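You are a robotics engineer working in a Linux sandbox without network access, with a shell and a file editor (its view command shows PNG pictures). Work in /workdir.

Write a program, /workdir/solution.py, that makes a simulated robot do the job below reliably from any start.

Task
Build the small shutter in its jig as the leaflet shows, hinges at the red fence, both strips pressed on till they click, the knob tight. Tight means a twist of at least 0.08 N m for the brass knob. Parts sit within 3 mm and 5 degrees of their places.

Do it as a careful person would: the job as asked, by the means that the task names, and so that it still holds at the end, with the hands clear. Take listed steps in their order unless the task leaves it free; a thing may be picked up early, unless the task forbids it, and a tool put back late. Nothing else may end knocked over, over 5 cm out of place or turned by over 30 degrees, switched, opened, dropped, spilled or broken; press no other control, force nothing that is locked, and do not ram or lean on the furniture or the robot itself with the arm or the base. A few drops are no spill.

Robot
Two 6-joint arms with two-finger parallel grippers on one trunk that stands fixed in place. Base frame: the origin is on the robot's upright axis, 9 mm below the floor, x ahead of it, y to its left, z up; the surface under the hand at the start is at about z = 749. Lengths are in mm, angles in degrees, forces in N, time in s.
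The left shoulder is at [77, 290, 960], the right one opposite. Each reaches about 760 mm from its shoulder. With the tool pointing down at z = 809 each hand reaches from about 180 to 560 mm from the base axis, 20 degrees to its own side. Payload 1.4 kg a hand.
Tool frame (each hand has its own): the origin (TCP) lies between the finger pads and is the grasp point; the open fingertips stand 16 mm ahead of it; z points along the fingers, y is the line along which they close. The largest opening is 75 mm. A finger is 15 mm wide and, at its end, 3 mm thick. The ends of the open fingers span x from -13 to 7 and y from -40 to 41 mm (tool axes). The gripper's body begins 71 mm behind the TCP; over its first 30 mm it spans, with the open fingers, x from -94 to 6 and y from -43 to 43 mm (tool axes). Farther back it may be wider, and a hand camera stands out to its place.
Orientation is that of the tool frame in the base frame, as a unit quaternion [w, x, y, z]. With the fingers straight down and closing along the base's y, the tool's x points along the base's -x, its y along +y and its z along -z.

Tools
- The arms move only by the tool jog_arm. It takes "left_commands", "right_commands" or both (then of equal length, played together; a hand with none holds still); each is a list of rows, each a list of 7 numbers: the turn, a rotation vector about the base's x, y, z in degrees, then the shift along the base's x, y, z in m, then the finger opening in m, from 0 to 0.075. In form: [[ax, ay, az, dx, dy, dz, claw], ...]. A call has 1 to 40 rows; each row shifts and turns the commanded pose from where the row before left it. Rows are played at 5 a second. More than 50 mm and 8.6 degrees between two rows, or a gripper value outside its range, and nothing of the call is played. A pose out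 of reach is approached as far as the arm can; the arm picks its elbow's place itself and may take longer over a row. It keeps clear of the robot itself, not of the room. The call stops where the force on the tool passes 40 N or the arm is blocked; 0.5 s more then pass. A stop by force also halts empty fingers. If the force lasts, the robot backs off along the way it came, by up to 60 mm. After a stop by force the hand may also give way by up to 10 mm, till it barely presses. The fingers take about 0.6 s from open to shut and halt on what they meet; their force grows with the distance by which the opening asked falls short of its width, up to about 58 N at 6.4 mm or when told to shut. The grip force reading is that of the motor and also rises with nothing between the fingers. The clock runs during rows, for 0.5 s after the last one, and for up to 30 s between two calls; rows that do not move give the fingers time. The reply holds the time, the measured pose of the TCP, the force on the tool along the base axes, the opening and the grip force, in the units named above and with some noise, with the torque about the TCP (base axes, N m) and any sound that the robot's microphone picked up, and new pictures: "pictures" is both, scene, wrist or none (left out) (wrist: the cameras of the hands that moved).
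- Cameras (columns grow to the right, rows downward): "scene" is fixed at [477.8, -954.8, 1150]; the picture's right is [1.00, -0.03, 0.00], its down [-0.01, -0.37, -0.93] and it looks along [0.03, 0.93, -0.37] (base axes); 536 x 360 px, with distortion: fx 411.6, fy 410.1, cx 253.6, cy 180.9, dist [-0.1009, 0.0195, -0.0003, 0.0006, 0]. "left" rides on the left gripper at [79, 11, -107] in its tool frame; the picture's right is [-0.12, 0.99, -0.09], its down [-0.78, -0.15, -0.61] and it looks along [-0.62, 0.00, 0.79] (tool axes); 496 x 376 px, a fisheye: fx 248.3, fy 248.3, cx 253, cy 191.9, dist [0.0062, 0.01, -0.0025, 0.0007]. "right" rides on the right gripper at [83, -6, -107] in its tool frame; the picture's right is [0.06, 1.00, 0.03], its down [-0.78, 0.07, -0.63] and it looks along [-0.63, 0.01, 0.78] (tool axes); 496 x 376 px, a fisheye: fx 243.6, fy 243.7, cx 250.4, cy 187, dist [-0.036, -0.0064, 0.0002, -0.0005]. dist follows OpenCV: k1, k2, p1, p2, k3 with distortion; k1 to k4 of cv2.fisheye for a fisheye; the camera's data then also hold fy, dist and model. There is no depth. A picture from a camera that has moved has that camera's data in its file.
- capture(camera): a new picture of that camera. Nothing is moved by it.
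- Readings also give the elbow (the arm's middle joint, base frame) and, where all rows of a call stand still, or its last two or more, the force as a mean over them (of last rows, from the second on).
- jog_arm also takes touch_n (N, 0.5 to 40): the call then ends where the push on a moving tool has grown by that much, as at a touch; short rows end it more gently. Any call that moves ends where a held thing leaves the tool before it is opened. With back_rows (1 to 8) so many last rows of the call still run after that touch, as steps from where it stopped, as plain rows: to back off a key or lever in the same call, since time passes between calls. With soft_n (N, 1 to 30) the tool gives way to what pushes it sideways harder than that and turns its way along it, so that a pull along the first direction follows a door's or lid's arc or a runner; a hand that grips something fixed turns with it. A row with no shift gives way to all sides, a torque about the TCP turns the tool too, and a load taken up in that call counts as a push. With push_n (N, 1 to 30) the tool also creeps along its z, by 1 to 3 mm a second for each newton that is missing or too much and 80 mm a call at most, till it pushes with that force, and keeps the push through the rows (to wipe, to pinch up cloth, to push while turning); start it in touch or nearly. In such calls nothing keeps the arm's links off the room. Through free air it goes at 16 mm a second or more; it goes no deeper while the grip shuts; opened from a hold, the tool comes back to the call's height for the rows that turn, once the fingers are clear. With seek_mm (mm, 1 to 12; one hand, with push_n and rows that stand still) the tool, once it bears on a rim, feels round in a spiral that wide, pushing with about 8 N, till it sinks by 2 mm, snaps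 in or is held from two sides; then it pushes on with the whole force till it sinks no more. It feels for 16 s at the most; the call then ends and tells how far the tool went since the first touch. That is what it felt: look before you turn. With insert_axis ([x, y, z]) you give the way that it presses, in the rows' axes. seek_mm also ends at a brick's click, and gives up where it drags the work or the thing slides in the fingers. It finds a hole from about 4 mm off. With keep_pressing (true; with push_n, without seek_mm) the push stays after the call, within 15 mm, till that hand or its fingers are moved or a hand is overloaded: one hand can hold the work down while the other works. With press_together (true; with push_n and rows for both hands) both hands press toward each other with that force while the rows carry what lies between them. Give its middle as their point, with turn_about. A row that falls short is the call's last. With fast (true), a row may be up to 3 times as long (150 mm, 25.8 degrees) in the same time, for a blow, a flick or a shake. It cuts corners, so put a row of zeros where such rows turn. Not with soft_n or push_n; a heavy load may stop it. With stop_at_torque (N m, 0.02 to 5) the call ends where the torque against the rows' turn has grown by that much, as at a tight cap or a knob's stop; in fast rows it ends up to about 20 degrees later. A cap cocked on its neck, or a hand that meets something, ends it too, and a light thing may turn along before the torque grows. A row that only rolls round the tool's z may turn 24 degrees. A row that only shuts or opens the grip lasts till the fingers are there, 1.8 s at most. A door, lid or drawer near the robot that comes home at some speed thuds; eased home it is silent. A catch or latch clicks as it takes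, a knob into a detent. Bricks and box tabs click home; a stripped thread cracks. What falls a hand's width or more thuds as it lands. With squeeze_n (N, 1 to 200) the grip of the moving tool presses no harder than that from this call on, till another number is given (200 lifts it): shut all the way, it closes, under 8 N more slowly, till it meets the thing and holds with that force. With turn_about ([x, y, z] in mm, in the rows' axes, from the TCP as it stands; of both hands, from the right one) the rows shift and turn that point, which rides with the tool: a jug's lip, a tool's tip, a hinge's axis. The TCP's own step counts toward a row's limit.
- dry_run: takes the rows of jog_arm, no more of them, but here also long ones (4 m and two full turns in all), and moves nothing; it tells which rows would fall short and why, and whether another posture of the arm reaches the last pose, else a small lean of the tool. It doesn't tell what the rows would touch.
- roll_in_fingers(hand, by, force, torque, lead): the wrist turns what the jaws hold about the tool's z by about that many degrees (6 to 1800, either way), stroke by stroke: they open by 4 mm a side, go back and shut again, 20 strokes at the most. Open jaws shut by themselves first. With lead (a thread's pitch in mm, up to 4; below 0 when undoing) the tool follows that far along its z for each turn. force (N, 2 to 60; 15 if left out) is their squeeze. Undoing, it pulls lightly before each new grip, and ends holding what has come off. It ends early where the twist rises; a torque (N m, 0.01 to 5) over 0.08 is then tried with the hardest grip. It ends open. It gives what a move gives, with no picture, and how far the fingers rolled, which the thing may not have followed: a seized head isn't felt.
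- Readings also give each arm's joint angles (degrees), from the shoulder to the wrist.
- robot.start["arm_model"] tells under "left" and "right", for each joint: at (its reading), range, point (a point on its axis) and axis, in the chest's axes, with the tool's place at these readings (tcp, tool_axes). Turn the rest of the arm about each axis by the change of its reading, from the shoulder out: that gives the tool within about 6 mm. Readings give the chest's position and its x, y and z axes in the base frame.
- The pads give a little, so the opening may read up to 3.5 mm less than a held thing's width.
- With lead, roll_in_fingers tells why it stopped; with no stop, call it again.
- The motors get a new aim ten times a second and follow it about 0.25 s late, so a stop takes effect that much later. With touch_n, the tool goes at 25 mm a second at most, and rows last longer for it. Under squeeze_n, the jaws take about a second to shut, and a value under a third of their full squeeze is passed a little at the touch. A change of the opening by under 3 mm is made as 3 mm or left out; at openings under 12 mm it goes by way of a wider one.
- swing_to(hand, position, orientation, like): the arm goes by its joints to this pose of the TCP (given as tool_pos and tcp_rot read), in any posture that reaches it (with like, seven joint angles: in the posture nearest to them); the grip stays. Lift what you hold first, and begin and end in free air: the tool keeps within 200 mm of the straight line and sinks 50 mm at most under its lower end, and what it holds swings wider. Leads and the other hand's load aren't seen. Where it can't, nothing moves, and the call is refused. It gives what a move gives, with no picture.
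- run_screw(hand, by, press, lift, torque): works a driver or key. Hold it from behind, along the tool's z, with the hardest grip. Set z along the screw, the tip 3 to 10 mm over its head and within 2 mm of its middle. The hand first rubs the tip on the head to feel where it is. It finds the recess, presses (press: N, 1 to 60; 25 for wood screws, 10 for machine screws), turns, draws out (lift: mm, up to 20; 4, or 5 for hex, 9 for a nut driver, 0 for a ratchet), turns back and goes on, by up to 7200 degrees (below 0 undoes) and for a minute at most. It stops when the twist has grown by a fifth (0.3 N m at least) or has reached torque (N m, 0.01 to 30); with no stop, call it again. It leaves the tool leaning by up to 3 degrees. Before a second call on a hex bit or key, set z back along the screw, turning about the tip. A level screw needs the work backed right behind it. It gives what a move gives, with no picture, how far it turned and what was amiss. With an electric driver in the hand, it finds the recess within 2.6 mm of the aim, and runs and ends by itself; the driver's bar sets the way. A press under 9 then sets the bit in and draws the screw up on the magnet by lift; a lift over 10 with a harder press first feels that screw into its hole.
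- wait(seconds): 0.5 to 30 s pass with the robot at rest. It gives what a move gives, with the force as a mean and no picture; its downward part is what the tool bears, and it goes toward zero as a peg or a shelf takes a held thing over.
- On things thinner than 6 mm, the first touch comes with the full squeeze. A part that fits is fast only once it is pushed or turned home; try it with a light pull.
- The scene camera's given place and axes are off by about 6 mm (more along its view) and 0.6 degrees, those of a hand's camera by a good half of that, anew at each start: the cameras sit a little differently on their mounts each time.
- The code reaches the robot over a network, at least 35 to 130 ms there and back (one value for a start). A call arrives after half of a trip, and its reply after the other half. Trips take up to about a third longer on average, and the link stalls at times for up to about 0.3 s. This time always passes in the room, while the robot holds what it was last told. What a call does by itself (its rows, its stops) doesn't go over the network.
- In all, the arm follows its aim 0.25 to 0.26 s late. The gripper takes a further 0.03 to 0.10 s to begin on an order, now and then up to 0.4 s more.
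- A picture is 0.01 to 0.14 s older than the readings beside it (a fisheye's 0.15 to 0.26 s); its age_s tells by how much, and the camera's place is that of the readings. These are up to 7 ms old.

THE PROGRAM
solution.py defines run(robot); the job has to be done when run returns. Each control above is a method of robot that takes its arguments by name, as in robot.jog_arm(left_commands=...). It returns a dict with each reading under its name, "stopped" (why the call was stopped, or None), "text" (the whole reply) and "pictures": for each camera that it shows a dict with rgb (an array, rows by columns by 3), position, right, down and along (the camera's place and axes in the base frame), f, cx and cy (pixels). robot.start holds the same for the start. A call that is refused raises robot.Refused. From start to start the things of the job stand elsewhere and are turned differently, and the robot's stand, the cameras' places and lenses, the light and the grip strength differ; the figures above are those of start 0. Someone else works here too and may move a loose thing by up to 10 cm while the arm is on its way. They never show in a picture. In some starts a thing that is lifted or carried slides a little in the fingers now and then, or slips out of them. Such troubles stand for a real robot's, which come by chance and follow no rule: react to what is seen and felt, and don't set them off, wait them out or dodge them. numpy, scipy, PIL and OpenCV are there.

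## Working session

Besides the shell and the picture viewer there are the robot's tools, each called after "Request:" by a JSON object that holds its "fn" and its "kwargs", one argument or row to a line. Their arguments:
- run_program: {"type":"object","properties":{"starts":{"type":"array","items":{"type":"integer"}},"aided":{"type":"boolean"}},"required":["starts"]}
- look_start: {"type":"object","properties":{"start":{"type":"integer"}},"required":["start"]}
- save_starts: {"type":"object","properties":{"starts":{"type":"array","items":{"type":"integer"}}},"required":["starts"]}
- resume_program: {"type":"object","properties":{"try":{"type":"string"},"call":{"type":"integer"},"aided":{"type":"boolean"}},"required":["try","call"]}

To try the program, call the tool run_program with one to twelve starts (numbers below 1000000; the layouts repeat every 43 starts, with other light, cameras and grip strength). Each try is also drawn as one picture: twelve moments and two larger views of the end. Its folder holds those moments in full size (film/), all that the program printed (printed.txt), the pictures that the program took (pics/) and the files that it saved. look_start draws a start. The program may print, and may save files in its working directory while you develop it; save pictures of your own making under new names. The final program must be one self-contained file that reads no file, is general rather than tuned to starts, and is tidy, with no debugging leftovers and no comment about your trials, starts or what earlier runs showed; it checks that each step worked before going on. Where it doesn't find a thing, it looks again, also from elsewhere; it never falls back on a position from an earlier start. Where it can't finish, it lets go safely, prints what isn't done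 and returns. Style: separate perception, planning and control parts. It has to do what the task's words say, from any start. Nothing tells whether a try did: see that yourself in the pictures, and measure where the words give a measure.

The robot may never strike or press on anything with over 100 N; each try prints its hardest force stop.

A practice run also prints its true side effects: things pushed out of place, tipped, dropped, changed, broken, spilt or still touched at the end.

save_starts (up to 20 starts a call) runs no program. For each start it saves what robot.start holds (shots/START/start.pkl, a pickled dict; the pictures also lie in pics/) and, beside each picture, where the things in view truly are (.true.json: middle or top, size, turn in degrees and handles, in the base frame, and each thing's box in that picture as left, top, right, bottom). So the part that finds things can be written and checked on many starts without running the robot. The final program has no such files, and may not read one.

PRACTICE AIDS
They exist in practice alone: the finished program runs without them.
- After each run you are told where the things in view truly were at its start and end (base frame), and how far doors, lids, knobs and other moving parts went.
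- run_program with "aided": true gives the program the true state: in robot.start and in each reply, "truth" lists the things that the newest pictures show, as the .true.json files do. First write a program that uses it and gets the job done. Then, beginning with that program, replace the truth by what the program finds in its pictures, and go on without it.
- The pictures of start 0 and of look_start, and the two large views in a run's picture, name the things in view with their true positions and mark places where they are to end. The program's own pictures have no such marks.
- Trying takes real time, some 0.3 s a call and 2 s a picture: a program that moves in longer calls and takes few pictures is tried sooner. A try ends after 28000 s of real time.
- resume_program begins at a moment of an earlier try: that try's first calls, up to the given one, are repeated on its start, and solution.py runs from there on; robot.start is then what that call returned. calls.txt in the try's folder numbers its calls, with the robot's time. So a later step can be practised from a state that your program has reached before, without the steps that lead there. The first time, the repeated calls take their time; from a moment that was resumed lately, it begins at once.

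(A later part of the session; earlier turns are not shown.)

```bash
cd /workdir && cat src/h_handling.py src/i_job.py
```

```text
LYING, PUSHED = [1.0, 1.0, 0.15, 0.1, 0.05, 0.4], [7, 7, 0.15, 0.1, 0.05, 3]
STEADY, SLIPPED = [0.15, 0.03, 0.15, 0.1, 0.15, 0.03], [4, 0.03, 3, 0.3, 4, 0.03]
SEATED, ASKEW = [0.4, 0.3, 0.2, 0.3, 0.1, 0.1], [3, 3, 5, 5, 3, 2]


def end_offsets(thing, pose):
    """How far the two lower ends of a part are from where they would be at a pose, along that pose's axes."""
    ends = np.array([[-1, 0, -1], [1, 0, -1]]) * thing.half * [thing.kind != 'knob', 1, 1]
    return apply(inv(pose) @ thing.pose, ends) - ends


def clicked(arm):
    return 'snap' in arm.heard or 'click' in arm.heard


class Watch:
    """Looks at the thing being handled."""

    def __init__(self, scene, arms, survey):
        self.scene, self.arms, self.survey, self.places = scene, arms, survey, []

    def post(self, hand, thing, poses, postures=()):
        """Brings a hand to a new place from where it sees a thing at the poses, past the other arm in the postures."""
        spine = np.outer([-1, -0.9, -0.5, 0, 0.5, 0.9, 1], [thing.half[0] + 8, 0, 0])
        points = np.vstack([apply(pose, spine) for pose in poses])
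        route = self.survey.lookouts[hand].route(points, unlike=self.places, others=postures)
        if route:
            self.arms[hand].travel(route, OPEN)
            self.places.append(self.scene.cameras[hand].pose[:3, 3])
        return [hand] if route else []

    def views(self, hands, but):
        """New views, tied to the jig and to what sits in it."""
        scene, views = self.scene, [self.arms[hand].look() for hand in hands]
        fixed = [thing for thing in scene.known() if thing.parent is scene.jig and thing.kind not in FITTINGS]
        for view in views:
            matches = scene.track(view, [scene.jig] + [thing for thing in fixed if thing is not but])
            trace('fixed', view.hand, ' '.join('%d/%d' % (m.seen, m.total) for m in matches.values()))
        return views

    def decide(self, views, thing, beliefs):
        """Fits saved beliefs about a thing to the views; keeps the first unless a later one is clearly better."""
        scene, best = self.scene, None
        for belief in beliefs:
            scene.restore(belief)
            was = thing.local
            match = sum((scene.track(view, [thing])[thing] for view in views), Match())
            trace('sight', thing.kind, match.counts.round(), to_twist(inv(was) @ thing.local))
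            if not best or match.score > best[0].score + 3 + 0.06 * match.total:
                best = match, scene.save()
        scene.restore(best[1])
        return best[0]

    def sight(self, thing, hands):
        """Looks whether a thing is where it is believed to be, or near it."""
        views, beliefs = self.views(hands, thing), []
        for spread in (STEADY, SLIPPED) if thing.held else (LYING, PUSHED):
            self.scene.loosen(thing, spread, thing.parent.pose if thing.held else level_frame(thing.pose))
            beliefs.append(self.scene.save())
        return self.decide(views, thing, beliefs)

    def sits(self, thing, seat, hands):
        """Looks whether a part that was let go has come to sit in its seat."""
        scene, views = self.scene, self.views(hands, thing)
        scene.loosen(thing, ASKEW)
        stuck = scene.save()
        scene.put(thing, scene.jig, seat.resting, SEATED)
        match = self.decide(views, thing, [scene.save(), stuck])
        trace('sits', seat.name, match.counts.round(), end_offsets(thing, scene.jig.pose @ seat.resting).ravel().round(1))
        return match.share > 0.45 and np.abs(end_offsets(thing, scene.jig.pose @ seat.resting)).max() < 2.5


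class Handling:
    """Takes, carries and puts things, with a look before and after each move."""

    def __init__(self, scene, arms, survey):
        self.scene, self.arms, self.survey, self.watch = scene, arms, survey, Watch(scene, arms, survey)

    def hover(self, hand, poses, opening=None):
        """Travels to the first of the tool poses that the arm can take freely, or else to the last.

        At full stretch, the higher of them are taken a little farther in.
        """
        arm, space, poses = self.arms[hand], Space(self.scene, hand), list(poses)
        inward = unit((SHOULDER[hand] - poses[-1][:3, 3]) * [1, 1, 0])
        for pose in poses:
            if not arm.tool.joints_for(pose)[2] > 48:
                pose = shift(*0.25 * inward * (pose - poses[-1])[2, 3]) @ pose
            joints = arm.tool.joints_for(pose)
            if joint_room(joints) > 1 and space.room(joints, opening, 8) >= 8:
                break
        arm.travel(space.route(arm.reaching(pose), opening), opening)

    def confirm(self, thing, hand):
        match = self.watch.sight(thing, [hand])
        if match.share < 0.5 and match.total > 8:
            raise Lost(thing)

    def feel(self, thing, hold):
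        """Checks by the opening of the fingers that they have the thing."""
        gap = self.scene.tools[hold.hand].gap
        if not max(hold.width - 4.5 - 9 * (thing.kind == 'knob'), 1.5) < gap < hold.width + 2.5:
            trace('!gap', gap, hold.width)
            raise Lost(thing)

    def take(self, thing, hold):
        arm, leaning = self.arms[hold.hand], inv(thing.pose) @ hold.pose

        def tool(back=0.0):
            return thing.pose @ shift(*hold.way * back) @ leaning @ hold.grasp

        def short():
            return (inv(thing.pose) @ (arm.tool.pose - tool()))[:3, 3] @ hold.way

        self.survey.park(OTHER[hold.hand])
        self.hover(hold.hand, map(tool, (90, 60, hold.rise)), OPEN)
        self.confirm(thing, hold.hand)
        arm.settle(tool(hold.depth + 14), 2.5, 4, hold.opening)
        self.confirm(thing, hold.hand)
        arm.settle(tool(hold.depth + 9), 1.5)
        arm.glide(tool())
        trace('down', short(), to_twist(inv(tool()) @ arm.tool.pose))
        if 0.7 + 0.15 * hold.depth < abs(short()) < 9:
            arm.settle(tool(), 2.5, 0.7 + 0.15 * hold.depth)
        if short() > 0.6 * hold.depth:
            trace('!short', short())
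            raise Lost(thing)
        arm.grip(0)
        trace('gripped', arm.tool.gap, hold.width, to_twist(inv(tool()) @ arm.tool.pose))
        self.feel(thing, hold)
        rise = thing.pose[:3, :3] @ hold.way * hold.rise
        self.clasp(thing, hold, tool())
        arm.glide(shift(*rise) @ arm.tool.pose, stride=8)
        self.feel(thing, hold)

    def clasp(self, thing, hold, aimed):
        """Takes in that the fingers have shut on a thing, which centres it and turns it parallel to the pads."""
        scene, tool = self.scene, self.scene.tools[hold.hand]
        lean = norm(to_twist(inv(hold.tool(thing.pose)) @ aimed)[3:])
        scene.attach(thing, tool)
        thing.local = from_twist(to_twist(inv(tool.pose) @ aimed) * [1, 0, 1, 0, 1, 0]) @ inv(hold.grasp)
        scene.loosen(thing, [0.5, 0.4, 0.5 + lean / 8, 0.3, 0.7, 0.3], tool.pose)
        scene.loosen(thing, [0, 0, 0, 0.8 + lean / 4, 0, 0])

    def let_go(self, thing, hold, clear=14):
        arm = self.arms[hold.hand]
        arm.grip(hold.opening)
        arm.glide(shift(*thing.pose[:3, :3] @ hold.way * (hold.depth + clear)) @ arm.tool.pose, stride=8)

    def pass_on(self, thing, giving, taking):
        giver, taker = self.arms[giving.hand], self.arms[taking.hand]
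        self.survey.park(taking.hand)
        self.hover(giving.hand, [giving.tool(giving.pose)])
        giver.settle(giving.tool(giving.pose), 5, 5)
        self.hover(taking.hand, [taking.tool(thing.pose, Meeting.APPROACH)], taking.opening)
        self.feel(thing, giving)
        self.watch.sight(thing, [taking.hand, giving.hand])
        taker.settle(taking.tool(thing.pose, 30), 3)
        taker.glide(taking.tool(thing.pose), stride=5)
        taker.grip(0)
        trace('taken', taker.tool.gap, to_twist(inv(taking.tool(thing.pose)) @ taker.tool.pose))
        if abs(taker.tool.gap + 1 - taking.width) > 2.5:
            self.let_go(thing, taking, 30)
            raise Trouble('the %s was not passed on' % thing.kind)
        self.clasp(thing, taking, taking.tool(thing.pose))
        self.let_go(thing, giving, 30)
        self.scene.loosen(thing, [2, 0, 2, 0, 1.5, 0], taker.tool.pose)
        self.survey.park(giving.hand)
        self.feel(thing, taking)

    def set_down(self, thing, hold):
        scene, arm = self.scene, self.arms[hold.hand]
        self.survey.park(OTHER[hold.hand])
        self.hover(hold.hand, [hold.tool(hold.pose, back) for back in (50, hold.rise)])
        self.feel(thing, hold)
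        self.watch.sight(thing, [hold.hand])
        self.feel(thing, hold)
        arm.settle(shift(z=14) @ hold.pose @ inv(thing.local), 2.5)
        arm.glide(shift(z=-2) @ hold.pose @ inv(thing.local))
        trace('set down', to_twist(inv(hold.pose) @ thing.pose))
        scene.put(thing, scene.table, inv(scene.table.pose) @ hold.pose, np.zeros(6))
        scene.loosen(thing, [3, 3, 0.3, 0.1, 0.1, 1.5], level_frame(thing.pose))
        self.let_go(thing, hold)

    def drag(self, thing, plan):
        """Draws a part nearer with the fingertips hooked over its far edge."""
        arm = self.arms[plan.hand]
        self.survey.park(OTHER[plan.hand])
        self.hover(plan.hand, [shift(z=rise) @ thing.pose @ plan.touch for rise in (80, 50, 30)], 0)
        self.confirm(thing, plan.hand)
        arm.settle(shift(z=18) @ thing.pose @ plan.touch, 3)
        self.confirm(thing, plan.hand)
        touch, force = thing.pose @ plan.touch, np.array([0, 0, -2.5])
        arm.glide(touch)
        arm.glide(touch, force=force)
        arm.glide(shift(*plan.pull) @ touch, stride=6, force=force + 1.5 * unit(plan.pull))
        trace('!dragged', plan.pull, (arm.tool.pose - touch)[:3, 3], arm.reply[plan.hand + '_contact_force'])
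        thing.local = thing.local @ plan.outcome
        arm.rise(45)
        thing.found = False

    def line_up(self, thing, hold, seat, step, eyes):
        """Brings a held part to a pose against its seat."""
        for _ in range(4):
            self.arms[hold.hand].settle(seat.pose @ step @ inv(thing.local), 1.2)
            self.feel(thing, hold)
            self.watch.sight(thing, eyes)
            error = norm(end_offsets(thing, seat.pose @ step) * [1, 1, 0.2]).max()
            trace('lined', error, end_offsets(thing, seat.pose @ step).ravel(), self.scene.spread(thing, self.scene.jig))
            if error < 1.5:
                return
        if error > 3.5:
            raise Trouble('the %s could not be lined up' % seat.name)

    def lower(self, thing, arm, seat, way, eyes):
        """Lowers a part that is lined up into its seat, and tells whether it went in."""
        def tool(step, deeper=0.0):
            return seat.pose @ shift(z=-deeper) @ step @ inv(thing.local)

        def too_high():
            trace('inserted', end_offsets(thing, seat.pose @ way[-1]).ravel())
            return end_offsets(thing, seat.pose @ way[-1])[:, 2].max()

        if seat.pegged:
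            arm.glide(tool(way[0], seat.HOVER + 1))
            if not arm.feel_in(tool(way[0], seat.HOVER + 0.5)):
                return False
        arm.glide(*map(tool, way[1:]))
        for deeper in (2, 5):
            if too_high() > 2:
                arm.shake(arm.reaching(tool(way[-1], deeper)))
        self.watch.sight(thing, eyes)
        trace('in', seat.name, arm.hand, end_offsets(thing, seat.pose @ way[-1]).ravel().round(1))
        return too_high() < (7 if thing.kind == 'knob' else 4.5)

    def insert(self, thing, hold, seat):
        scene, arm, alike = self.scene, self.arms[hold.hand], symmetries(thing.kind)
        lean, turned = divmod(hold.which, len(alike))
        way = seat.way_in(seat.leans[lean])
        scene.relabel(thing, inv(alike[turned]))
        hold.way, arm.heard = np.array([0, 0, 1]), ''
        self.survey.park(OTHER[hold.hand])
        self.hover(hold.hand, [seat.pose @ way[0] @ shift(z=back) @ inv(thing.local) for back in (25, 12, 0)])
        self.feel(thing, hold)
        lowest = arm.reaching(seat.pose @ way[-1] @ inv(thing.local))
        eyes = self.watch.post(OTHER[hold.hand], thing, [thing.pose, seat.pose], [lowest]) + [hold.hand]
        self.watch.sight(thing, eyes)
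        self.line_up(thing, hold, seat, way[0], eyes)
        if not self.lower(thing, arm, seat, way, eyes):
            arm.glide(seat.pose @ way[0] @ inv(thing.local), stride=5)
            scene.loosen(thing, np.multiply(SLIPPED, 0.5), arm.tool.pose)
            raise Trouble("the %s didn't go in" % seat.name)
        scene.attach(thing, scene.table)
        self.let_go(thing, hold)
        self.hover(hold.hand, [shift(z=rise) @ arm.tool.pose for rise in (70, 45, 20, 0)], OPEN)
        if not self.watch.sits(thing, seat, eyes):
            raise Lost(thing)
        scene.attach(thing, scene.jig)
        scene.constrain(thing, scene.jig, seat.resting, SEATED)
        seat.thing, seat.fast = thing, 'strip' in seat.kind and clicked(arm)

    def press(self, seat, opening=15):
        """Presses on the middle of a strip, harder and harder, till it clicks."""
        plan = plan_press(self.scene, seat, opening)
        if not plan:
            raise Trouble("the %s can't be reached to press it" % seat.name)
        arm, touch = self.arms[plan[0]], plan[1]
        self.survey.park(OTHER[arm.hand])
        self.hover(arm.hand, [seat.pose @ shift(z=rise) @ touch for rise in (60, 40, 30)], OPEN)
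        self.watch.views([arm.hand], None)
        arm.settle(seat.pose @ shift(z=18) @ touch, 2, opening=opening)
        arm.glide(seat.pose @ touch)
        arm.heard = ''
        for force in (14, 22, 30, 38):
            arm.push(np.array([0, 0, -force]))
            seat.fast = clicked(arm)
            if seat.fast:
                break
        trace('!pressed', seat.name, force, seat.fast)
        arm.rise(30)
        if not seat.fast:
            raise Trouble("the %s didn't click" % seat.name)

    def tighten(self, seat, opening=46, squeeze=20, twist=0.13):
        """Screws the knob down stroke by stroke, till it bears the twist beyond the friction of the bare wrist."""
        hand, stroke = plan_stroke(self.scene, seat, opening)
        if len(stroke) < 6:
            raise Trouble("the knob can't be reached to turn it")
        arm, legs = self.arms[hand], np.array_split(np.array(stroke[1:]), 5)
        self.survey.park(OTHER[hand])
        self.hover(hand, [seat.pose @ shift(z=rise) @ stroke[0] for rise in (60, 40, 25)], OPEN)
        self.watch.views([hand], seat.thing)
        arm.settle(seat.pose @ shift(z=20) @ stroke[0], 3, opening=opening)
        arm.settle(seat.pose @ stroke[0], 2, 2)
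        friction, felt = np.mean([arm.twist(seat.pose @ leg) for leg in legs]), []
        for _ in range(400 // len(stroke)):
            arm.travel([arm.reaching(seat.pose @ grasp) for grasp in stroke[::-1]])
            arm.settle(seat.pose @ stroke[0], 2, 2)
            if abs(arm.grip(0, squeeze) - 2 * seat.thing.half[0]) > 10:
                raise Lost(seat.thing)
            for leg in legs:
                felt.append(arm.twist(seat.pose @ leg) - friction)
                seat.fast = len(felt) > 3 and np.mean(felt[-4:]) > twist and min(felt[-4:]) > twist / 2
                if seat.fast:
                    break
            arm.grip(opening)
            if seat.fast:
                break
        trace('!tightened', hand, len(stroke), friction, len(felt), np.round(felt[-8:], 2), np.std(felt[:-5]))
        arm.rise(25)
        self.hover(hand, [shift(z=rise) @ arm.tool.pose for rise in (40, 20, 0)], OPEN)
        if not (self.watch.sits(seat.thing, seat, [hand]) and seat.fast):
            seat.fast = False
            raise Trouble("the knob didn't come tight")

    def back_off(self):
        """Lifts each hand that is close to something."""
        for hand, arm in self.arms.items():
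            if Space(self.scene, hand).room(arm.tool.joints, enough=12) < 12:
                arm.rise(40)


class Job:
    """Works through the leaflet. After any trouble it goes on from what is then known about the bench."""
    MOVES_PER_PART = 16

    def __init__(self, robot):
        self.robot, self.scene = robot, Scene(robot.start)
        self.arms = {hand: Arm(robot, self.scene, hand) for hand in HANDS}
        self.survey = Survey(self.scene, self.arms, robot.start)
        self.handling = Handling(self.scene, self.arms, self.survey)
        self.steps = leaflet_steps(self.scene)
        self.seats = [seat for step in self.steps for seat in step]
        self.misses = self.misses_at_grasp = 0

    def build(self):
        self.survey.find_kit()
        for step in self.steps:
            self.misses = 0
            for _ in range(self.MOVES_PER_PART * len(step)):
                if all(seat.done for seat in step):
                    break
                self.attempt(self.advance, step)
            else:
                raise Trouble('too many tries at one step')

    def attempt(self, action, *arguments):
        try:
            action(*arguments)
        except (Trouble, self.robot.Refused) as trouble:
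            trace('!trouble', trouble)
            self.misses += 1
            for thing in self.scene.known():
                if thing is getattr(trouble, 'thing', None) or thing.held and thing.parent.gap < 1.5:
                    self.forget(thing)
            for arm in self.arms.values():
                if arm.opening == 0 and all(thing.parent is not arm.tool for thing in self.scene.things):
                    arm.grip(arm.tool.gap + 14)
            self.handling.back_off()

    def forget(self, thing):
        self.scene.attach(thing, self.scene.table)
        thing.found = False
        for seat in self.seats:
            if seat.thing is thing:
                seat.thing, seat.fast = None, False

    def advance(self, step):
        """Does the next thing that a step needs."""
        for seat in step:
            if seat.thing and not seat.done:
                return self.handling.tighten(seat) if seat.kind == 'knob' else self.handling.press(seat)
        seated = [seat.thing for seat in self.seats]
        pairs = [(thing, seat) for seat in step if not seat.thing
                 for thing in self.scene.all(seat.kind) if thing not in seated]
        knob = self.scene.all('knob')[0], self.seats[-1]
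        missing = [thing for thing, _ in pairs + [knob] if not thing.found]
        if missing:
            return self.survey.search(missing[0])
        held = [pair for pair in pairs + [knob] if pair[0].held]
        if knob not in pairs and held in ([], [knob]):
            transfer = Transfer(self.scene, *knob)
            move = (held or not transfer.direct()) and transfer.by_stopover()
            if move:
                return self.make(move)
        regrasp = held and self.misses - self.misses_at_grasp == 3
        moves = [Transfer(self.scene, *pair, self.misses).best(regrasp) for pair in held or pairs]
        trace('moves', [round(m.cost, 1) if m else None for m in moves])
        if any(moves):
            return self.make(min(filter(None, moves), key=lambda move: move.cost))
        if held:
            raise Trouble('nowhere to put the %s' % held[0][0].kind)
        drags = [plan_drag(self.scene, thing) for thing in {thing for thing, _ in pairs}]
        if not any(drags):
            raise Trouble('the %s is out of reach' % pairs[0][0].kind)
        drag = min(filter(None, drags), key=lambda plan: plan.cost)
        return self.handling.drag(drag.thing, drag)

    def make(self, move):
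        trace('move', move.thing.kind, move.cost, move.thing.held, move.take.hand, move.put.hand, bool(move.passing), move.seated)
        if move.passing or not move.thing.held:
            self.misses_at_grasp, self.handling.watch.places = self.misses, []
        if not move.thing.held:
            self.handling.take(move.thing, move.take)
        elif move.passing:
            self.handling.pass_on(move.thing, *move.passing)
        elif move.seated:
            self.handling.insert(move.thing, move.put, move.seat)
        else:
            self.handling.set_down(move.thing, move.put)

    def finish(self):
        for hand in HANDS:
            self.attempt(self.survey.park, hand)
        undone = [seat.name for seat in self.seats if not seat.done]
        print('Not done: %s.' % ', '.join(undone) if undone else 'The shutter is built.')


def run(robot):
    job = Job(robot)
    try:
        job.build()
    except (Trouble, robot.Refused) as trouble:
        print('Giving up: %s.' % trouble)
    job.finish()
```

```bash
cd /workdir && cat src/b_perception.py
```

```text
# ======================================================================================================================
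# Perception: pictures, one filter for the places of things and the errors of the arms, and finding things
# ======================================================================================================================


def read_joints(hand, reply):
    """The joint angles of a reply in this file's convention, sharpened by the tool position read with them."""
    joints = np.array(reply[hand + '_joint angles'], float)[[0, 1, 3, 4, 5, 6]] - [0, 0, 0, 0, 90, 0]
    if hand == 'left':
        joints[[0, 4, 5]] *= -1
    frames = joint_frames(hand, joints)
    at = frames[6][:3, 3]
    rates = (adjoint(shift(*-at)) @ joint_twists(frames))[:3]
    return joints + rates.T @ np.linalg.solve(rates @ rates.T + 8 * np.eye(3), reply[hand + '_tool_pos'] - at)


def resample(image, pixels, order=cv2.INTER_LINEAR):
    """The image at a two-dimensional array of pixel positions."""
    return cv2.remap(image, pixels.astype(np.float32), None, order)


class Lens:
    def __init__(self, picture):
        self.focal = np.array([picture['f'], picture.get('fy', picture['f'])])
        self.centre = np.array([picture['cx'], picture['cy']])
        self.bend = np.r_[picture['dist'][::-1], 1]
        self.size = picture['rgb'].shape[:2]

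    def project(self, points):
        radius = np.hypot(points[..., 0], points[..., 1]) + 1e-9
        angle = np.minimum(np.arctan2(radius, points[..., 2]), 1.6)
        return points[..., :2] * (angle * np.polyval(self.bend, angle ** 2) / radius)[..., None] * self.focal + self.centre

    def clear_field(self, bodies):
        """The pixels inside the lens's circle that none of the bodies (posed in the camera frame) covers."""
        covered = np.ones(self.size, np.uint8)
        cv2.circle(covered, np.int32(self.centre), self.size[1] // 2 - 5, 0, -1)
        for shape, pose in bodies:
            for corners in shape.corners:
                ends = apply(pose, corners)
                points = np.linspace(ends[:, None], ends[None], 7).reshape(-1, 3)
                points = points[unit(points)[:, 2] > 0.25]
                if len(points) > 2 and norm(ends).min() > 35:
                    cv2.fillConvexPoly(covered, cv2.convexHull(np.int32(self.project(points).round())), 1)
        covered[[0, -1]] = 1
        return 1 - cv2.dilate(covered, np.ones((7, 7), np.uint8))


class View:
    """A picture of a hand camera, with the posture of both arms when it was taken."""

    def __init__(self, hand, picture, joints, gaps):
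        self.hand, self.joints, self.gaps, self.picture = hand, joints, gaps, picture
        red, green, blue = cv2.split(cv2.GaussianBlur(picture['rgb'].astype(np.float32), (0, 0), 0.7) + 12)
        light = 0.3 * red + 0.59 * green + 0.11 * blue
        self.tones = cv2.merge([np.log(light), np.log(green * blue) / 2 - np.log(red), light, (green + blue) / 2 - red])
        self.blueness, self.burnt = np.log(blue / green), np.uint8(light > 258)
        self.clear = None

    def slopes(self, blur):
        """Steps of lightness and coolness, indexed by tone, row, column and direction."""
        soft = cv2.GaussianBlur(self.tones[..., :2], (0, 0), blur)
        steps = np.stack([cv2.Sobel(soft, -1, 1, 0), cv2.Sobel(soft, -1, 0, 1)], -1) * (2.5 * blur / 8)
        return np.ascontiguousarray(steps.transpose(2, 0, 1, 3))

    def steps_across(self, edges, pixels, reach=6.0):
        """For each edge sample, where the picture steps along its normal in the expected sense, and how strongly."""
        offsets = np.arange(-reach - 1, reach + 1.01, 0.5)
        line = pixels[:, None] + offsets[:, None] * edges.normal[:, None]
        along = edges.normal[:, None, ::-1] * [1.1, -1.1]
        profile = sum(resample(self.tones, line + k * along, cv2.INTER_CUBIC) for k in (-1, 0, 1)) / 3
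        change = profile[:, 2:] - profile[:, :-2]
        size = np.hypot(change[..., 2], change[..., 3])
        before, here, after = size[:, :-2], size[:, 1:-1], size[:, 2:]
        expected = change[np.arange(len(pixels)), 1:-1, edges.tone] * edges.sense[:, None]
        strength = np.minimum(here / (profile[:, 2:-2, 2].clip(0) + 30), 0.15)
        strength *= (here > before) & (here >= after) & ((expected > 0.025) | (edges.sense[:, None] == 0)) & (strength > 0.02)
        fraction = (after - before) / np.maximum(2 * here - before - after, 1e-6)
        return offsets[2:-2] + 0.25 * fraction.clip(-1, 1), strength


class Node:
    """A frame whose pose in its parent is estimated by the scene's filter."""

    def __init__(self, scene, parent, local, spread):
        self.scene, self.parent, self.local = scene, parent, local
        self.block = scene.enrol(self, spread)

    @property
    def pose(self):
        return self.parent.pose @ self.local if self.parent else self.local

    def own_twists(self):
        return adjoint(self.pose)

    def twists(self):
        """How this frame moves in the base frame with each number of the filter's state."""
        matrix = self.parent.twists() if self.parent else np.zeros((6, len(self.scene.doubt)))
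        matrix[:, self.block] = self.own_twists()
        return matrix

    def nudge(self, change):
        self.local = self.local @ from_twist(change)


class Thing(Node):
    def __init__(self, scene, kind):
        super().__init__(scene, scene.table, np.eye(4), np.zeros(6))
        self.kind, self.shape, self.found = kind, SHAPES[kind], False

    @property
    def half(self):
        return self.shape.half * self.scene.scale

    @property
    def held(self):
        return isinstance(self.parent, Tool)

    def body(self, pose=None):
        return self.shape, (self.pose if pose is None else pose) @ np.diag([self.scene.scale] * 3 + [1])


class Tool(Node):
    """Where a hand truly is: each joint has a fixed offset, sags under weight and has some play.

    As the elbow comes straight, the whole arm also strays by some millimetres.
    """
    PLAY = np.array([0.12, 0.06, 0.06, 0.09, 0.08, 0.08, 4.5, 4.5, 3.0])

    def __init__(self, scene, hand, joints, palm):
        self.hand, self.joints, self.palm, self.gap, self.cache = hand, joints, palm, OPEN, (None, None, None)
        shoulder = Node(scene, None, shift(*SHOULDER[hand]) @ turn('y', -1), [1.2, 1.2, 1.5, 0.2, 0.35, 0.1])
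        super().__init__(scene, shoulder, np.r_[np.zeros(6), 0, 0.06, 0.045, 0.3, 0.55, 1.1, 0 * self.PLAY],
                         [0.45, 0.3, 0.3, 2.4, 1.9, 2.2, 0, 0.02, 0.02, 0.12, 0.15, 0.4, *self.PLAY])

    def errors(self, joints):
        return self.local[:6] + self.local[6:12] * weight_torques(joint_frames(self.hand, joints)) + self.local[12:18]

    @staticmethod
    def straying(joints):
        return turn('z', joints[0])[:3, :3] * np.interp(joints[2], (22, 28, 40, 56), (1.4, 1, 0.45, 0))

    def frames_at(self, joints):
        mount = shift(*self.straying(joints) @ self.local[18:]) @ self.parent.pose @ shift(*-SHOULDER[self.hand])
        return [mount @ frame for frame in joint_frames(self.hand, joints + self.errors(joints))]

    def roughly_for(self, poses):
        return backward(self.hand, shift(*SHOULDER[self.hand]) @ inv(self.parent.pose) @ poses) - self.local[:6]

    def joints_for(self, pose):
        """The readings at which the tool truly has this pose."""
        joints = self.roughly_for(pose)
        for _ in range(3):
            true = self.roughly_for(shift(*-self.straying(joints) @ self.local[18:]) @ pose) + self.local[:6]
            joints = true - self.errors(joints)
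        return joints

    @property
    def frames(self):
        if self.cache[0] is not self.joints or self.cache[1] is not self.local:
            self.cache = self.joints, self.local, self.frames_at(self.joints)
        return self.cache[2]

    @property
    def pose(self):
        return self.frames[6]

    def hand_bodies(self, pose, gap):
        return [(FINGERS[side], pose @ shift(y=side * gap / 2)) for side in (-1, 1)] + [(self.palm, pose)]

    def arm_bodies(self, frames, gap):
        """The shapes and poses of the hand and of the links behind it."""
        return self.hand_bodies(frames[6], gap) + [(WRIST_MOTORS, frames[4]), (FOREARM_TUBE, frames[3])]

    def bodies(self):
        return self.arm_bodies(self.frames, self.gap)

    def own_twists(self):
        twists = joint_twists(self.frames)
        return np.c_[twists, twists * weight_torques(self.frames), twists, np.eye(6, 3) @ self.straying(self.joints)]

    def nudge(self, change):
        self.local = self.local + change

    def follow(self, joints, gap):
        """Takes new readings; what was known about the play fades as the joints move."""
        moved = np.abs(joints - self.joints)
        keep = np.exp(-np.r_[moved / 15, [moved[2] / 40] * 3] - norm(moved) / 100)
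        play = np.arange(self.block.start + 12, self.block.stop)
        self.joints, self.gap, self.local = joints, gap, self.local * np.r_[np.ones(12), keep]
        doubt = self.scene.doubt
        doubt[play] *= keep[:, None]
        doubt[:, play] *= keep
        doubt[play, play] += (1 - keep ** 2) * self.PLAY ** 2


class Match:
    """How many samples of a thing's long and of its short edges were in view, and how many of them were seen."""

    def __init__(self, counts=(0, 0, 0, 0)):
        self.counts = np.array(counts, float)
        self.long, self.long_seen, self.short, self.short_seen = counts
        self.total, self.seen = self.long + self.short, self.long_seen + self.short_seen
        self.share = self.seen / max(self.total, 1)
        self.score = self.seen - 0.45 * self.total

    def __add__(self, other):
        return Match(self.counts + other.counts)


class Scene:
    """All that is believed about the bench and the arms, with one covariance; its first number is the kit's size."""

    def __init__(self, start):
        self.scale, self.doubt, self.nodes = 1.0, np.array([[0.025 ** 2]]), []
        self.random = np.random.default_rng(0)
        self.table = Node(self, None, shift(z=740.0), [0, 0, 9, 0, 0, 0])
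        self.tools, self.cameras, self.lenses, self.grey = {}, {}, {}, dict.fromkeys(HANDS, 0.0)
        for hand in HANDS:
            picture = start['pictures'][hand]
            joints, given = read_joints(hand, start), shift(*picture['position'])
            given[:3, :3] = Rotation.from_matrix(np.c_[picture['right'], picture['down'], picture['along']]).as_matrix()
            mount = inv(forward(hand, joints)) @ given
            self.tools[hand] = Tool(self, hand, joints, palm_shape(mount))
            self.cameras[hand] = Node(self, self.tools[hand], mount, [2.5, 2.5, 3.5, 0.2, 0.2, 0.2])
            self.lenses[hand] = Lens(picture)
        first_joints = [tool.block.start for tool in self.tools.values()]
        self.doubt[np.ix_(first_joints, first_joints)] += SHARED_SWING_ERROR ** 2
        self.things = [Thing(self, kind) for kind in list(SHAPES) + ['cross rail'] + ['slat'] * 7]
        self.jig, self.bench = self.all('jig')[0], None

    def all(self, *kinds):
        return [thing for thing in self.things if thing.kind.endswith(kinds)]

    def known(self):
        return [thing for thing in self.things if thing.found]

    def mark_bench(self):
        """Notes the outline of all that is known, in the jig's frame: within it there surely is bench."""
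        points = np.vstack([apply(inv(self.jig.pose) @ thing.body()[1], thing.shape.points) for thing in self.known()])
        self.bench = points[ConvexHull(points[:, :2]).vertices]

    # ---- the filter

    def enrol(self, node, spread):
        block = slice(len(self.doubt), len(self.doubt) + len(spread))
        self.doubt = np.pad(self.doubt, (0, len(spread)))
        self.doubt[block, block] = np.diag(np.square(spread))
        self.nodes.append(node)
        return block

    def nudge(self, change):
        self.scale += change[0]
        for node in self.nodes:
            if change[node.block].any():
                node.nudge(change[node.block])

    def save(self):
        return self.scale, self.doubt.copy(), [dict(vars(node)) for node in self.nodes]

    def restore(self, saved):
        self.scale, self.doubt = saved[0], saved[1].copy()
        for node, fields in zip(self.nodes, saved[2]):
            vars(node).update(fields)

    def put(self, thing, parent, local, spread):
        """Believes a thing to be at this pose in its parent; the spread is given along the thing's own axes."""
        thing.parent, thing.local, thing.found = parent, local, True
        grows = local[:3, 3] * ([0, 0, 1] if parent is self.table else isinstance(parent, Thing))
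        relation = np.zeros((6, len(self.doubt)))
        relation[:3, 0] = grows @ local[:3, :3] / self.scale
        self.relate(thing, relation)
        self.loosen(thing, spread)

    def relate(self, thing, relation):
        self.doubt[thing.block] = relation @ self.doubt
        self.doubt[:, thing.block] = self.doubt @ relation.T

    def loosen(self, thing, spread, frame=None):
        """Allows that a thing has moved by about this much, along its own axes or those of the given frame."""
        motion = np.diag(spread) if frame is None else adjoint(inv(thing.pose) @ frame) * spread
        self.doubt[thing.block, thing.block] += motion @ motion.T

    def attach(self, thing, parent):
        """Lets a thing ride with another parent from where it is."""
        self.relate(thing, adjoint(inv(thing.pose)) @ (thing.twists() - parent.twists()))
        thing.parent, thing.local = parent, inv(parent.pose) @ thing.pose

    def relabel(self, thing, symmetry):
        """Describes a thing by another of its frames that look alike."""
        self.relate(thing, adjoint(inv(symmetry)) @ np.eye(len(self.doubt))[thing.block])
        thing.local = thing.local @ symmetry

    def spread(self, thing, other):
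        """The standard deviation of a thing's pose against another frame, along the thing's axes."""
        relation = adjoint(inv(thing.pose)) @ (thing.twists() - other.twists())
        return np.sqrt(np.abs(np.diag(relation @ self.doubt @ relation.T)))

    def constrain(self, thing, parent, local, spread):
        """Takes in that a thing must be about at this pose in the given frame."""
        relation = adjoint(inv(thing.pose)) @ (thing.twists() - parent.twists())
        gain = self.doubt @ relation.T @ inv(relation @ self.doubt @ relation.T + np.diag(np.square(spread)))
        self.nudge(gain @ to_twist(inv(thing.pose) @ parent.pose @ local))
        self.doubt -= gain @ relation @ self.doubt

    # ---- what a picture should show

    def enter(self, view):
        """Sets the arms as they were for this view and gives the pose of its camera."""
        for hand in HANDS:
            self.tools[hand].follow(view.joints[hand], view.gaps[hand])
        camera = self.cameras[view.hand].pose
        if view.clear is None:
            bodies = self.tools[view.hand].bodies()[:3] + self.tools[OTHER[view.hand]].bodies() + [(CHEST, shift())]
            view.clear = self.lenses[view.hand].clear_field([(shape, inv(camera) @ pose) for shape, pose in bodies])
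        return camera

    def cast(self, origin, rays):
        """What each ray meets first: how far along, which material and the normal there."""
        depth = (self.table.pose[2, 3] - origin[2]) / np.minimum(rays[:, 2], -1e-6)
        material, normal = np.full(len(rays), WOOD), np.tile([0.0, 0, 1], (len(rays), 1))
        for thing in self.known():
            shape, pose = thing.body()
            back = inv(pose)
            index, along, piece, facing = shape.cast(apply(back, origin), rays @ back[:3, :3].T)
            nearer = along < depth[index]
            index = index[nearer]
            depth[index], material[index] = along[nearer], shape.material[piece[nearer]]
            normal[index] = unit(facing[nearer] @ pose[:3, :3].T)
        return depth, material, normal

    def edges_at(self, hand, points, tangents):
        """Pixels and pixel normals of edge points in the camera frame, and how the pixels move with a twist there."""
        lens = self.lenses[hand]
        pixels = lens.project(points)
        slide = np.stack([lens.project(points + step) - pixels for step in 0.01 * np.eye(3)], -1) * 100
        direction = np.einsum('nij,nj->ni', slide, tangents)
        spin = np.radians(np.cross(points[:, None], slide))
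        return pixels, unit(direction)[:, ::-1] * [-1, 1], np.concatenate([slide, spin], -1)

    def outline(self, view, things, short=True):
        """The samples of the things' edges that should show in a view, and the step in tone to expect at each."""
        camera = self.enter(view)
        eye, rows = camera[:3, 3], []
        for number, thing in enumerate(things):
            pose, samples = inv(camera) @ thing.pose, thing.shape.samples
            rows.append(np.c_[apply(pose, samples[:, :3] * self.scale), samples[:, 3:6] @ pose[:3, :3].T,
                              samples[:, 6:], samples[:, :3] @ pose[:3, :3].T, np.full(len(samples), number)])
        rows = np.vstack(rows)
        across = np.cross(rows[:, 3:6], unit(rows[:, :3]))
        rows[:, :3] += self.scale * rows[:, 6:7] * unit(across)
        in_view = resample(view.clear, self.lenses[view.hand].project(rows[:, None, :3]), cv2.INTER_NEAREST)[:, 0]
        rows = rows[(in_view > 0) & (norm(across) > 0.3) & (norm(rows[:, :3]) < 620) & (short | (rows[:, 8] > 40))]
        rays = rows[:, :3] @ camera[:3, :3].T
        rows = rows[(1 - self.cast(eye, rays)[0]) * norm(rays) < 0.8 + rows[:, 6]]

        points, count = rows[:, :3], len(rows)
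        pixels, normal, motion = self.edges_at(view.hand, points, rows[:, 3:6])
        aside = unit(np.cross(rows[:, 3:6], points))
        aside *= 2.2 / np.einsum('ni,nij,nj->n', normal, motion[..., :3], aside)[:, None]
        rays = np.vstack([points - aside, points + aside]) @ camera[:3, :3].T
        depth, material, facing = self.cast(eye, rays)
        away = (depth[:, None] * rays).reshape(2, count, 3) - points @ camera[:3, :3].T
        material, facing = material.reshape(2, count), facing.reshape(2, count, 3)
        adjoins = (np.abs((away * facing).sum(-1)) < 0.2 + rows[:, 6] + (rows[:, 8] < 2.5)) & (norm(away) < 25)
        is_hole = rows[:, 7] >= 0
        material[1, is_hole & (material[1] == GREEN)] = DARK
        light = LIGHTNESS[material] + 0.7 * facing[..., 2].clip(0) - 0.25 * ~adjoins
        lighter, cooler = light[1] - light[0], COOLNESS[material[1]] - COOLNESS[material[0]]
        tone = (np.abs(cooler) > 0.3).astype(int)
        step = np.where(tone, cooler, lighter)
        in_front = ~adjoins & (depth.reshape(2, count) < 1) & (facing[..., 2] < 0.99)
        shiny = (material == BRASS).sum(0) == 1
        use = adjoins.any(0) & ((np.abs(step) > 0.17) | shiny) & ~in_front.any(0) & (material != BRASS).any(0)
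        tone[shiny], step[shiny] = 0, 0
        use &= ~((rows[:, 6] > 0) & adjoins.all(0) & (material[0] == material[1]))
        burnt = sum(view.burnt.T[tuple(np.int32(pixels + side * normal + 0.5).T)] for side in (-2, 2))
        step[(burnt == 1) & (tone == 1)] = 0
        use &= burnt < 2

        owner = rows[:, 12].astype(int)
        moves = np.zeros((count, 2, 6 * len(things) + 2))
        for number in range(len(things)):
            moves[owner == number, :, 6 * number:6 * number + 6] = motion[owner == number]
        moves[..., -2] = np.einsum('nij,nj->ni', motion[..., :3], rows[:, 9:12])
        moves[..., -1] = normal * -np.sign(lighter)[:, None]
        return SimpleNamespace(pixels=pixels[use], normal=normal[use], moves=moves[use], tone=tone[use],
                               sense=np.sign(step[use]), owner=owner[use], short=rows[use, 8] < 40,
                               trust=np.where((adjoins & (facing[..., 2] > 0.9) & (material != WOOD)).any(0), 1, 0.4)[use])

    # ---- fitting it to the picture

    def align_roughly(self, view, edges, prior):
        """Searches the uncertain directions at random, on blurred pictures, for the best overlay of the edges."""
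        values, vectors = np.linalg.eigh(prior)
        root = vectors * np.sqrt(values.clip(0))
        some = self.random.permutation(len(edges.pixels))[:350]
        moves = edges.moves[some] @ root
        normal = edges.normal[some]
        if np.percentile(norm(np.einsum('ni,nik->nk', normal, moves)), 97) < 1.5:
            return np.zeros(len(prior))
        modes = np.linalg.svd(moves.reshape(-1, len(prior)), full_matrices=False)[2][:6]
        moves, sense = moves @ modes.T, edges.sense[some, None]
        mean, scatter, limit = np.zeros(len(modes)), 1.5 * np.eye(len(modes)), np.array(view.clear.shape[::-1]) - 1
        for blur, count in ((3.5, 900), (2.5, 400), (1.7, 300), (1.2, 200), (1.0, 200)):
            tries = np.vstack([mean, 0 * mean, self.random.multivariate_normal(mean, scatter, count)])
            u, v = np.clip(edges.pixels[some, :, None] + moves @ tries.T + 0.5, 0, limit[:, None]).astype(int).swapaxes(0, 1)
            steps = np.einsum('nti,ni->nt', view.slopes(blur)[edges.tone[some, None], v, u], normal)
            steps = np.where(sense, steps * sense, np.abs(steps))
            fit = np.where(view.clear[v, u], np.tanh(steps.clip(0) / 0.25), 0.3) * (1 + edges.tone[some, None])
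            best = tries[np.argsort(0.004 * norm(tries) ** 2 - fit.mean(0))[:count // 25]]
            mean, scatter = best[:3].mean(0), 1.2 * np.cov(best.T) + 0.1 * scatter
        return root @ modes.T @ best[0]

    @staticmethod
    def align_finely(view, edges, prior, drawn_at, guess):
        """Robust least squares on the edges. Gives their information, its vector and which samples were seen."""
        rates = np.einsum('ni,nik->nk', edges.normal, edges.moves)
        offsets, strength = view.steps_across(edges, edges.pixels + edges.moves @ (guess - drawn_at))
        offsets += (rates @ guess)[:, None]
        every = np.arange(len(rates))
        for width in (2.5, 2.0, 1.5, 1.2, 1.0, 0.8, 0.8):
            miss = offsets - (rates @ guess)[:, None]
            choice = (strength * np.exp(-0.5 * (miss / (width + 0.5)) ** 2)).argmax(1)
            miss = np.where(strength[every, choice] > 0, miss[every, choice], 99)
            weight = edges.trust * (strength[every, choice] / 0.1).clip(0, 1) / (1 + (miss / width) ** 2) ** 2
            seen = np.exp(-(miss / 1.2) ** 4)
            if width < 1:
                weight *= (np.bincount(edges.owner, seen) > 0.35 * np.bincount(edges.owner) + 2)[edges.owner]
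            weighted = rates.T * weight / (0.7 * width) ** 2
            information, vector = weighted @ rates, weighted @ offsets[every, choice]
            guess = prior @ np.linalg.solve(np.eye(len(prior)) + information @ prior, vector)
        return information, vector, seen

    def absorb(self, view, draw, relation, noise):
        """One filter update from the edges that draw() predicts; relation ties their motion to the state."""
        prior = relation @ self.doubt @ relation.T + noise
        change = np.zeros(len(self.doubt))
        for attempt in range(3):
            edges = draw()
            if len(edges.pixels) < 6:
                self.nudge(-change)
                return edges, np.zeros(len(edges.pixels))
            drawn_at = relation @ change
            guess = drawn_at if attempt else self.align_roughly(view, edges, prior)
            information, vector, seen = self.align_finely(view, edges, prior, drawn_at, guess)
            gain = self.doubt @ relation.T @ inv(np.eye(len(prior)) + information @ prior)
            self.nudge(gain @ vector - change)
            change = gain @ vector
            if np.abs(edges.moves @ (relation @ change - drawn_at)).max() < 2.5:
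                break
        self.doubt -= gain @ information @ relation @ self.doubt
        self.doubt = (self.doubt + self.doubt.T) / 2
        return edges, seen

    def track(self, view, things, short=True):
        """Corrects the belief by the outlines of these things in a view, and tells how well each matched."""
        camera = self.enter(view)
        size = 6 * len(things) + 2
        relation, noise = np.zeros((size, len(self.doubt))), np.zeros((size, size))
        relation[-2, 0], noise[-1, -1] = 1, 0.25 ** 2
        camera_twists = self.cameras[view.hand].twists()
        for number, thing in enumerate(things):
            block = slice(6 * number, 6 * number + 6)
            relation[block] = adjoint(inv(camera)) @ (thing.twists() - camera_twists)
            seen_as = inv(camera) @ thing.pose
            blur = (0.1 + norm(seen_as[:3, 3]) / 1500) * MODEL_ROUGHNESS.get(thing.kind, 1)
            motion = adjoint(seen_as) * blur * np.r_[1, 1, 1, 40 / thing.half[[1, 0, 0]].clip(12)]
            noise[block, block] = motion @ motion.T
        edges, seen = self.absorb(view, lambda: self.outline(view, things, short), relation, noise)
        matches = {}
        for number, thing in enumerate(things):
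            long, short = (edges.owner == number) & ~edges.short, (edges.owner == number) & edges.short
            matches[thing] = Match((long.sum(), seen[long].sum(), short.sum(), seen[short].sum()))
        return matches

    def calibrate_mount(self, view):
        """Finds where the camera sits on the hand from the outline of the open fingers."""
        self.enter(view)
        camera, half_gap = self.cameras[view.hand], view.gaps[view.hand] / 2
        rows = np.vstack([Shape().line(a, b) for a, b in zip(FINGER_OUTLINE, FINGER_OUTLINE[1:])])
        points, tangents = rows[:, :3] + [0, half_gap, 0], rows[:, 3:6]
        points, tangents = np.r_[points, points * [1, -1, 1]], np.r_[tangents, tangents * [-1, 1, -1]]
        ones = np.ones(len(points), int)

        def draw():
            back = inv(camera.local)
            pixels, normal, moves = self.edges_at(view.hand, apply(back, points), tangents @ back[:3, :3].T)
            return SimpleNamespace(pixels=pixels, normal=normal, moves=moves, tone=0 * ones, sense=ones,
                                   owner=0 * ones, trust=2 * ones)

        view.clear = np.ones_like(view.clear)
        self.absorb(view, draw, -np.eye(len(self.doubt))[camera.block], np.diag([0.02, 0.02, 0.1, 0, 0, 0]))
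        view.clear = None
        on_fingers = [(6, y, z) for y in range(-30, 31, 10) for z in (-74, -78, -82)]
        self.grey[view.hand] = self.lenses[view.hand].project(apply(inv(camera.local), on_fingers))


SHARED_SWING_ERROR = 1.4
MODEL_ROUGHNESS = {'jig': 2, 'knob': 2, 'rack': 6}
FITTINGS = ('jig', 'rack', 'rest', 'leaflet')
```

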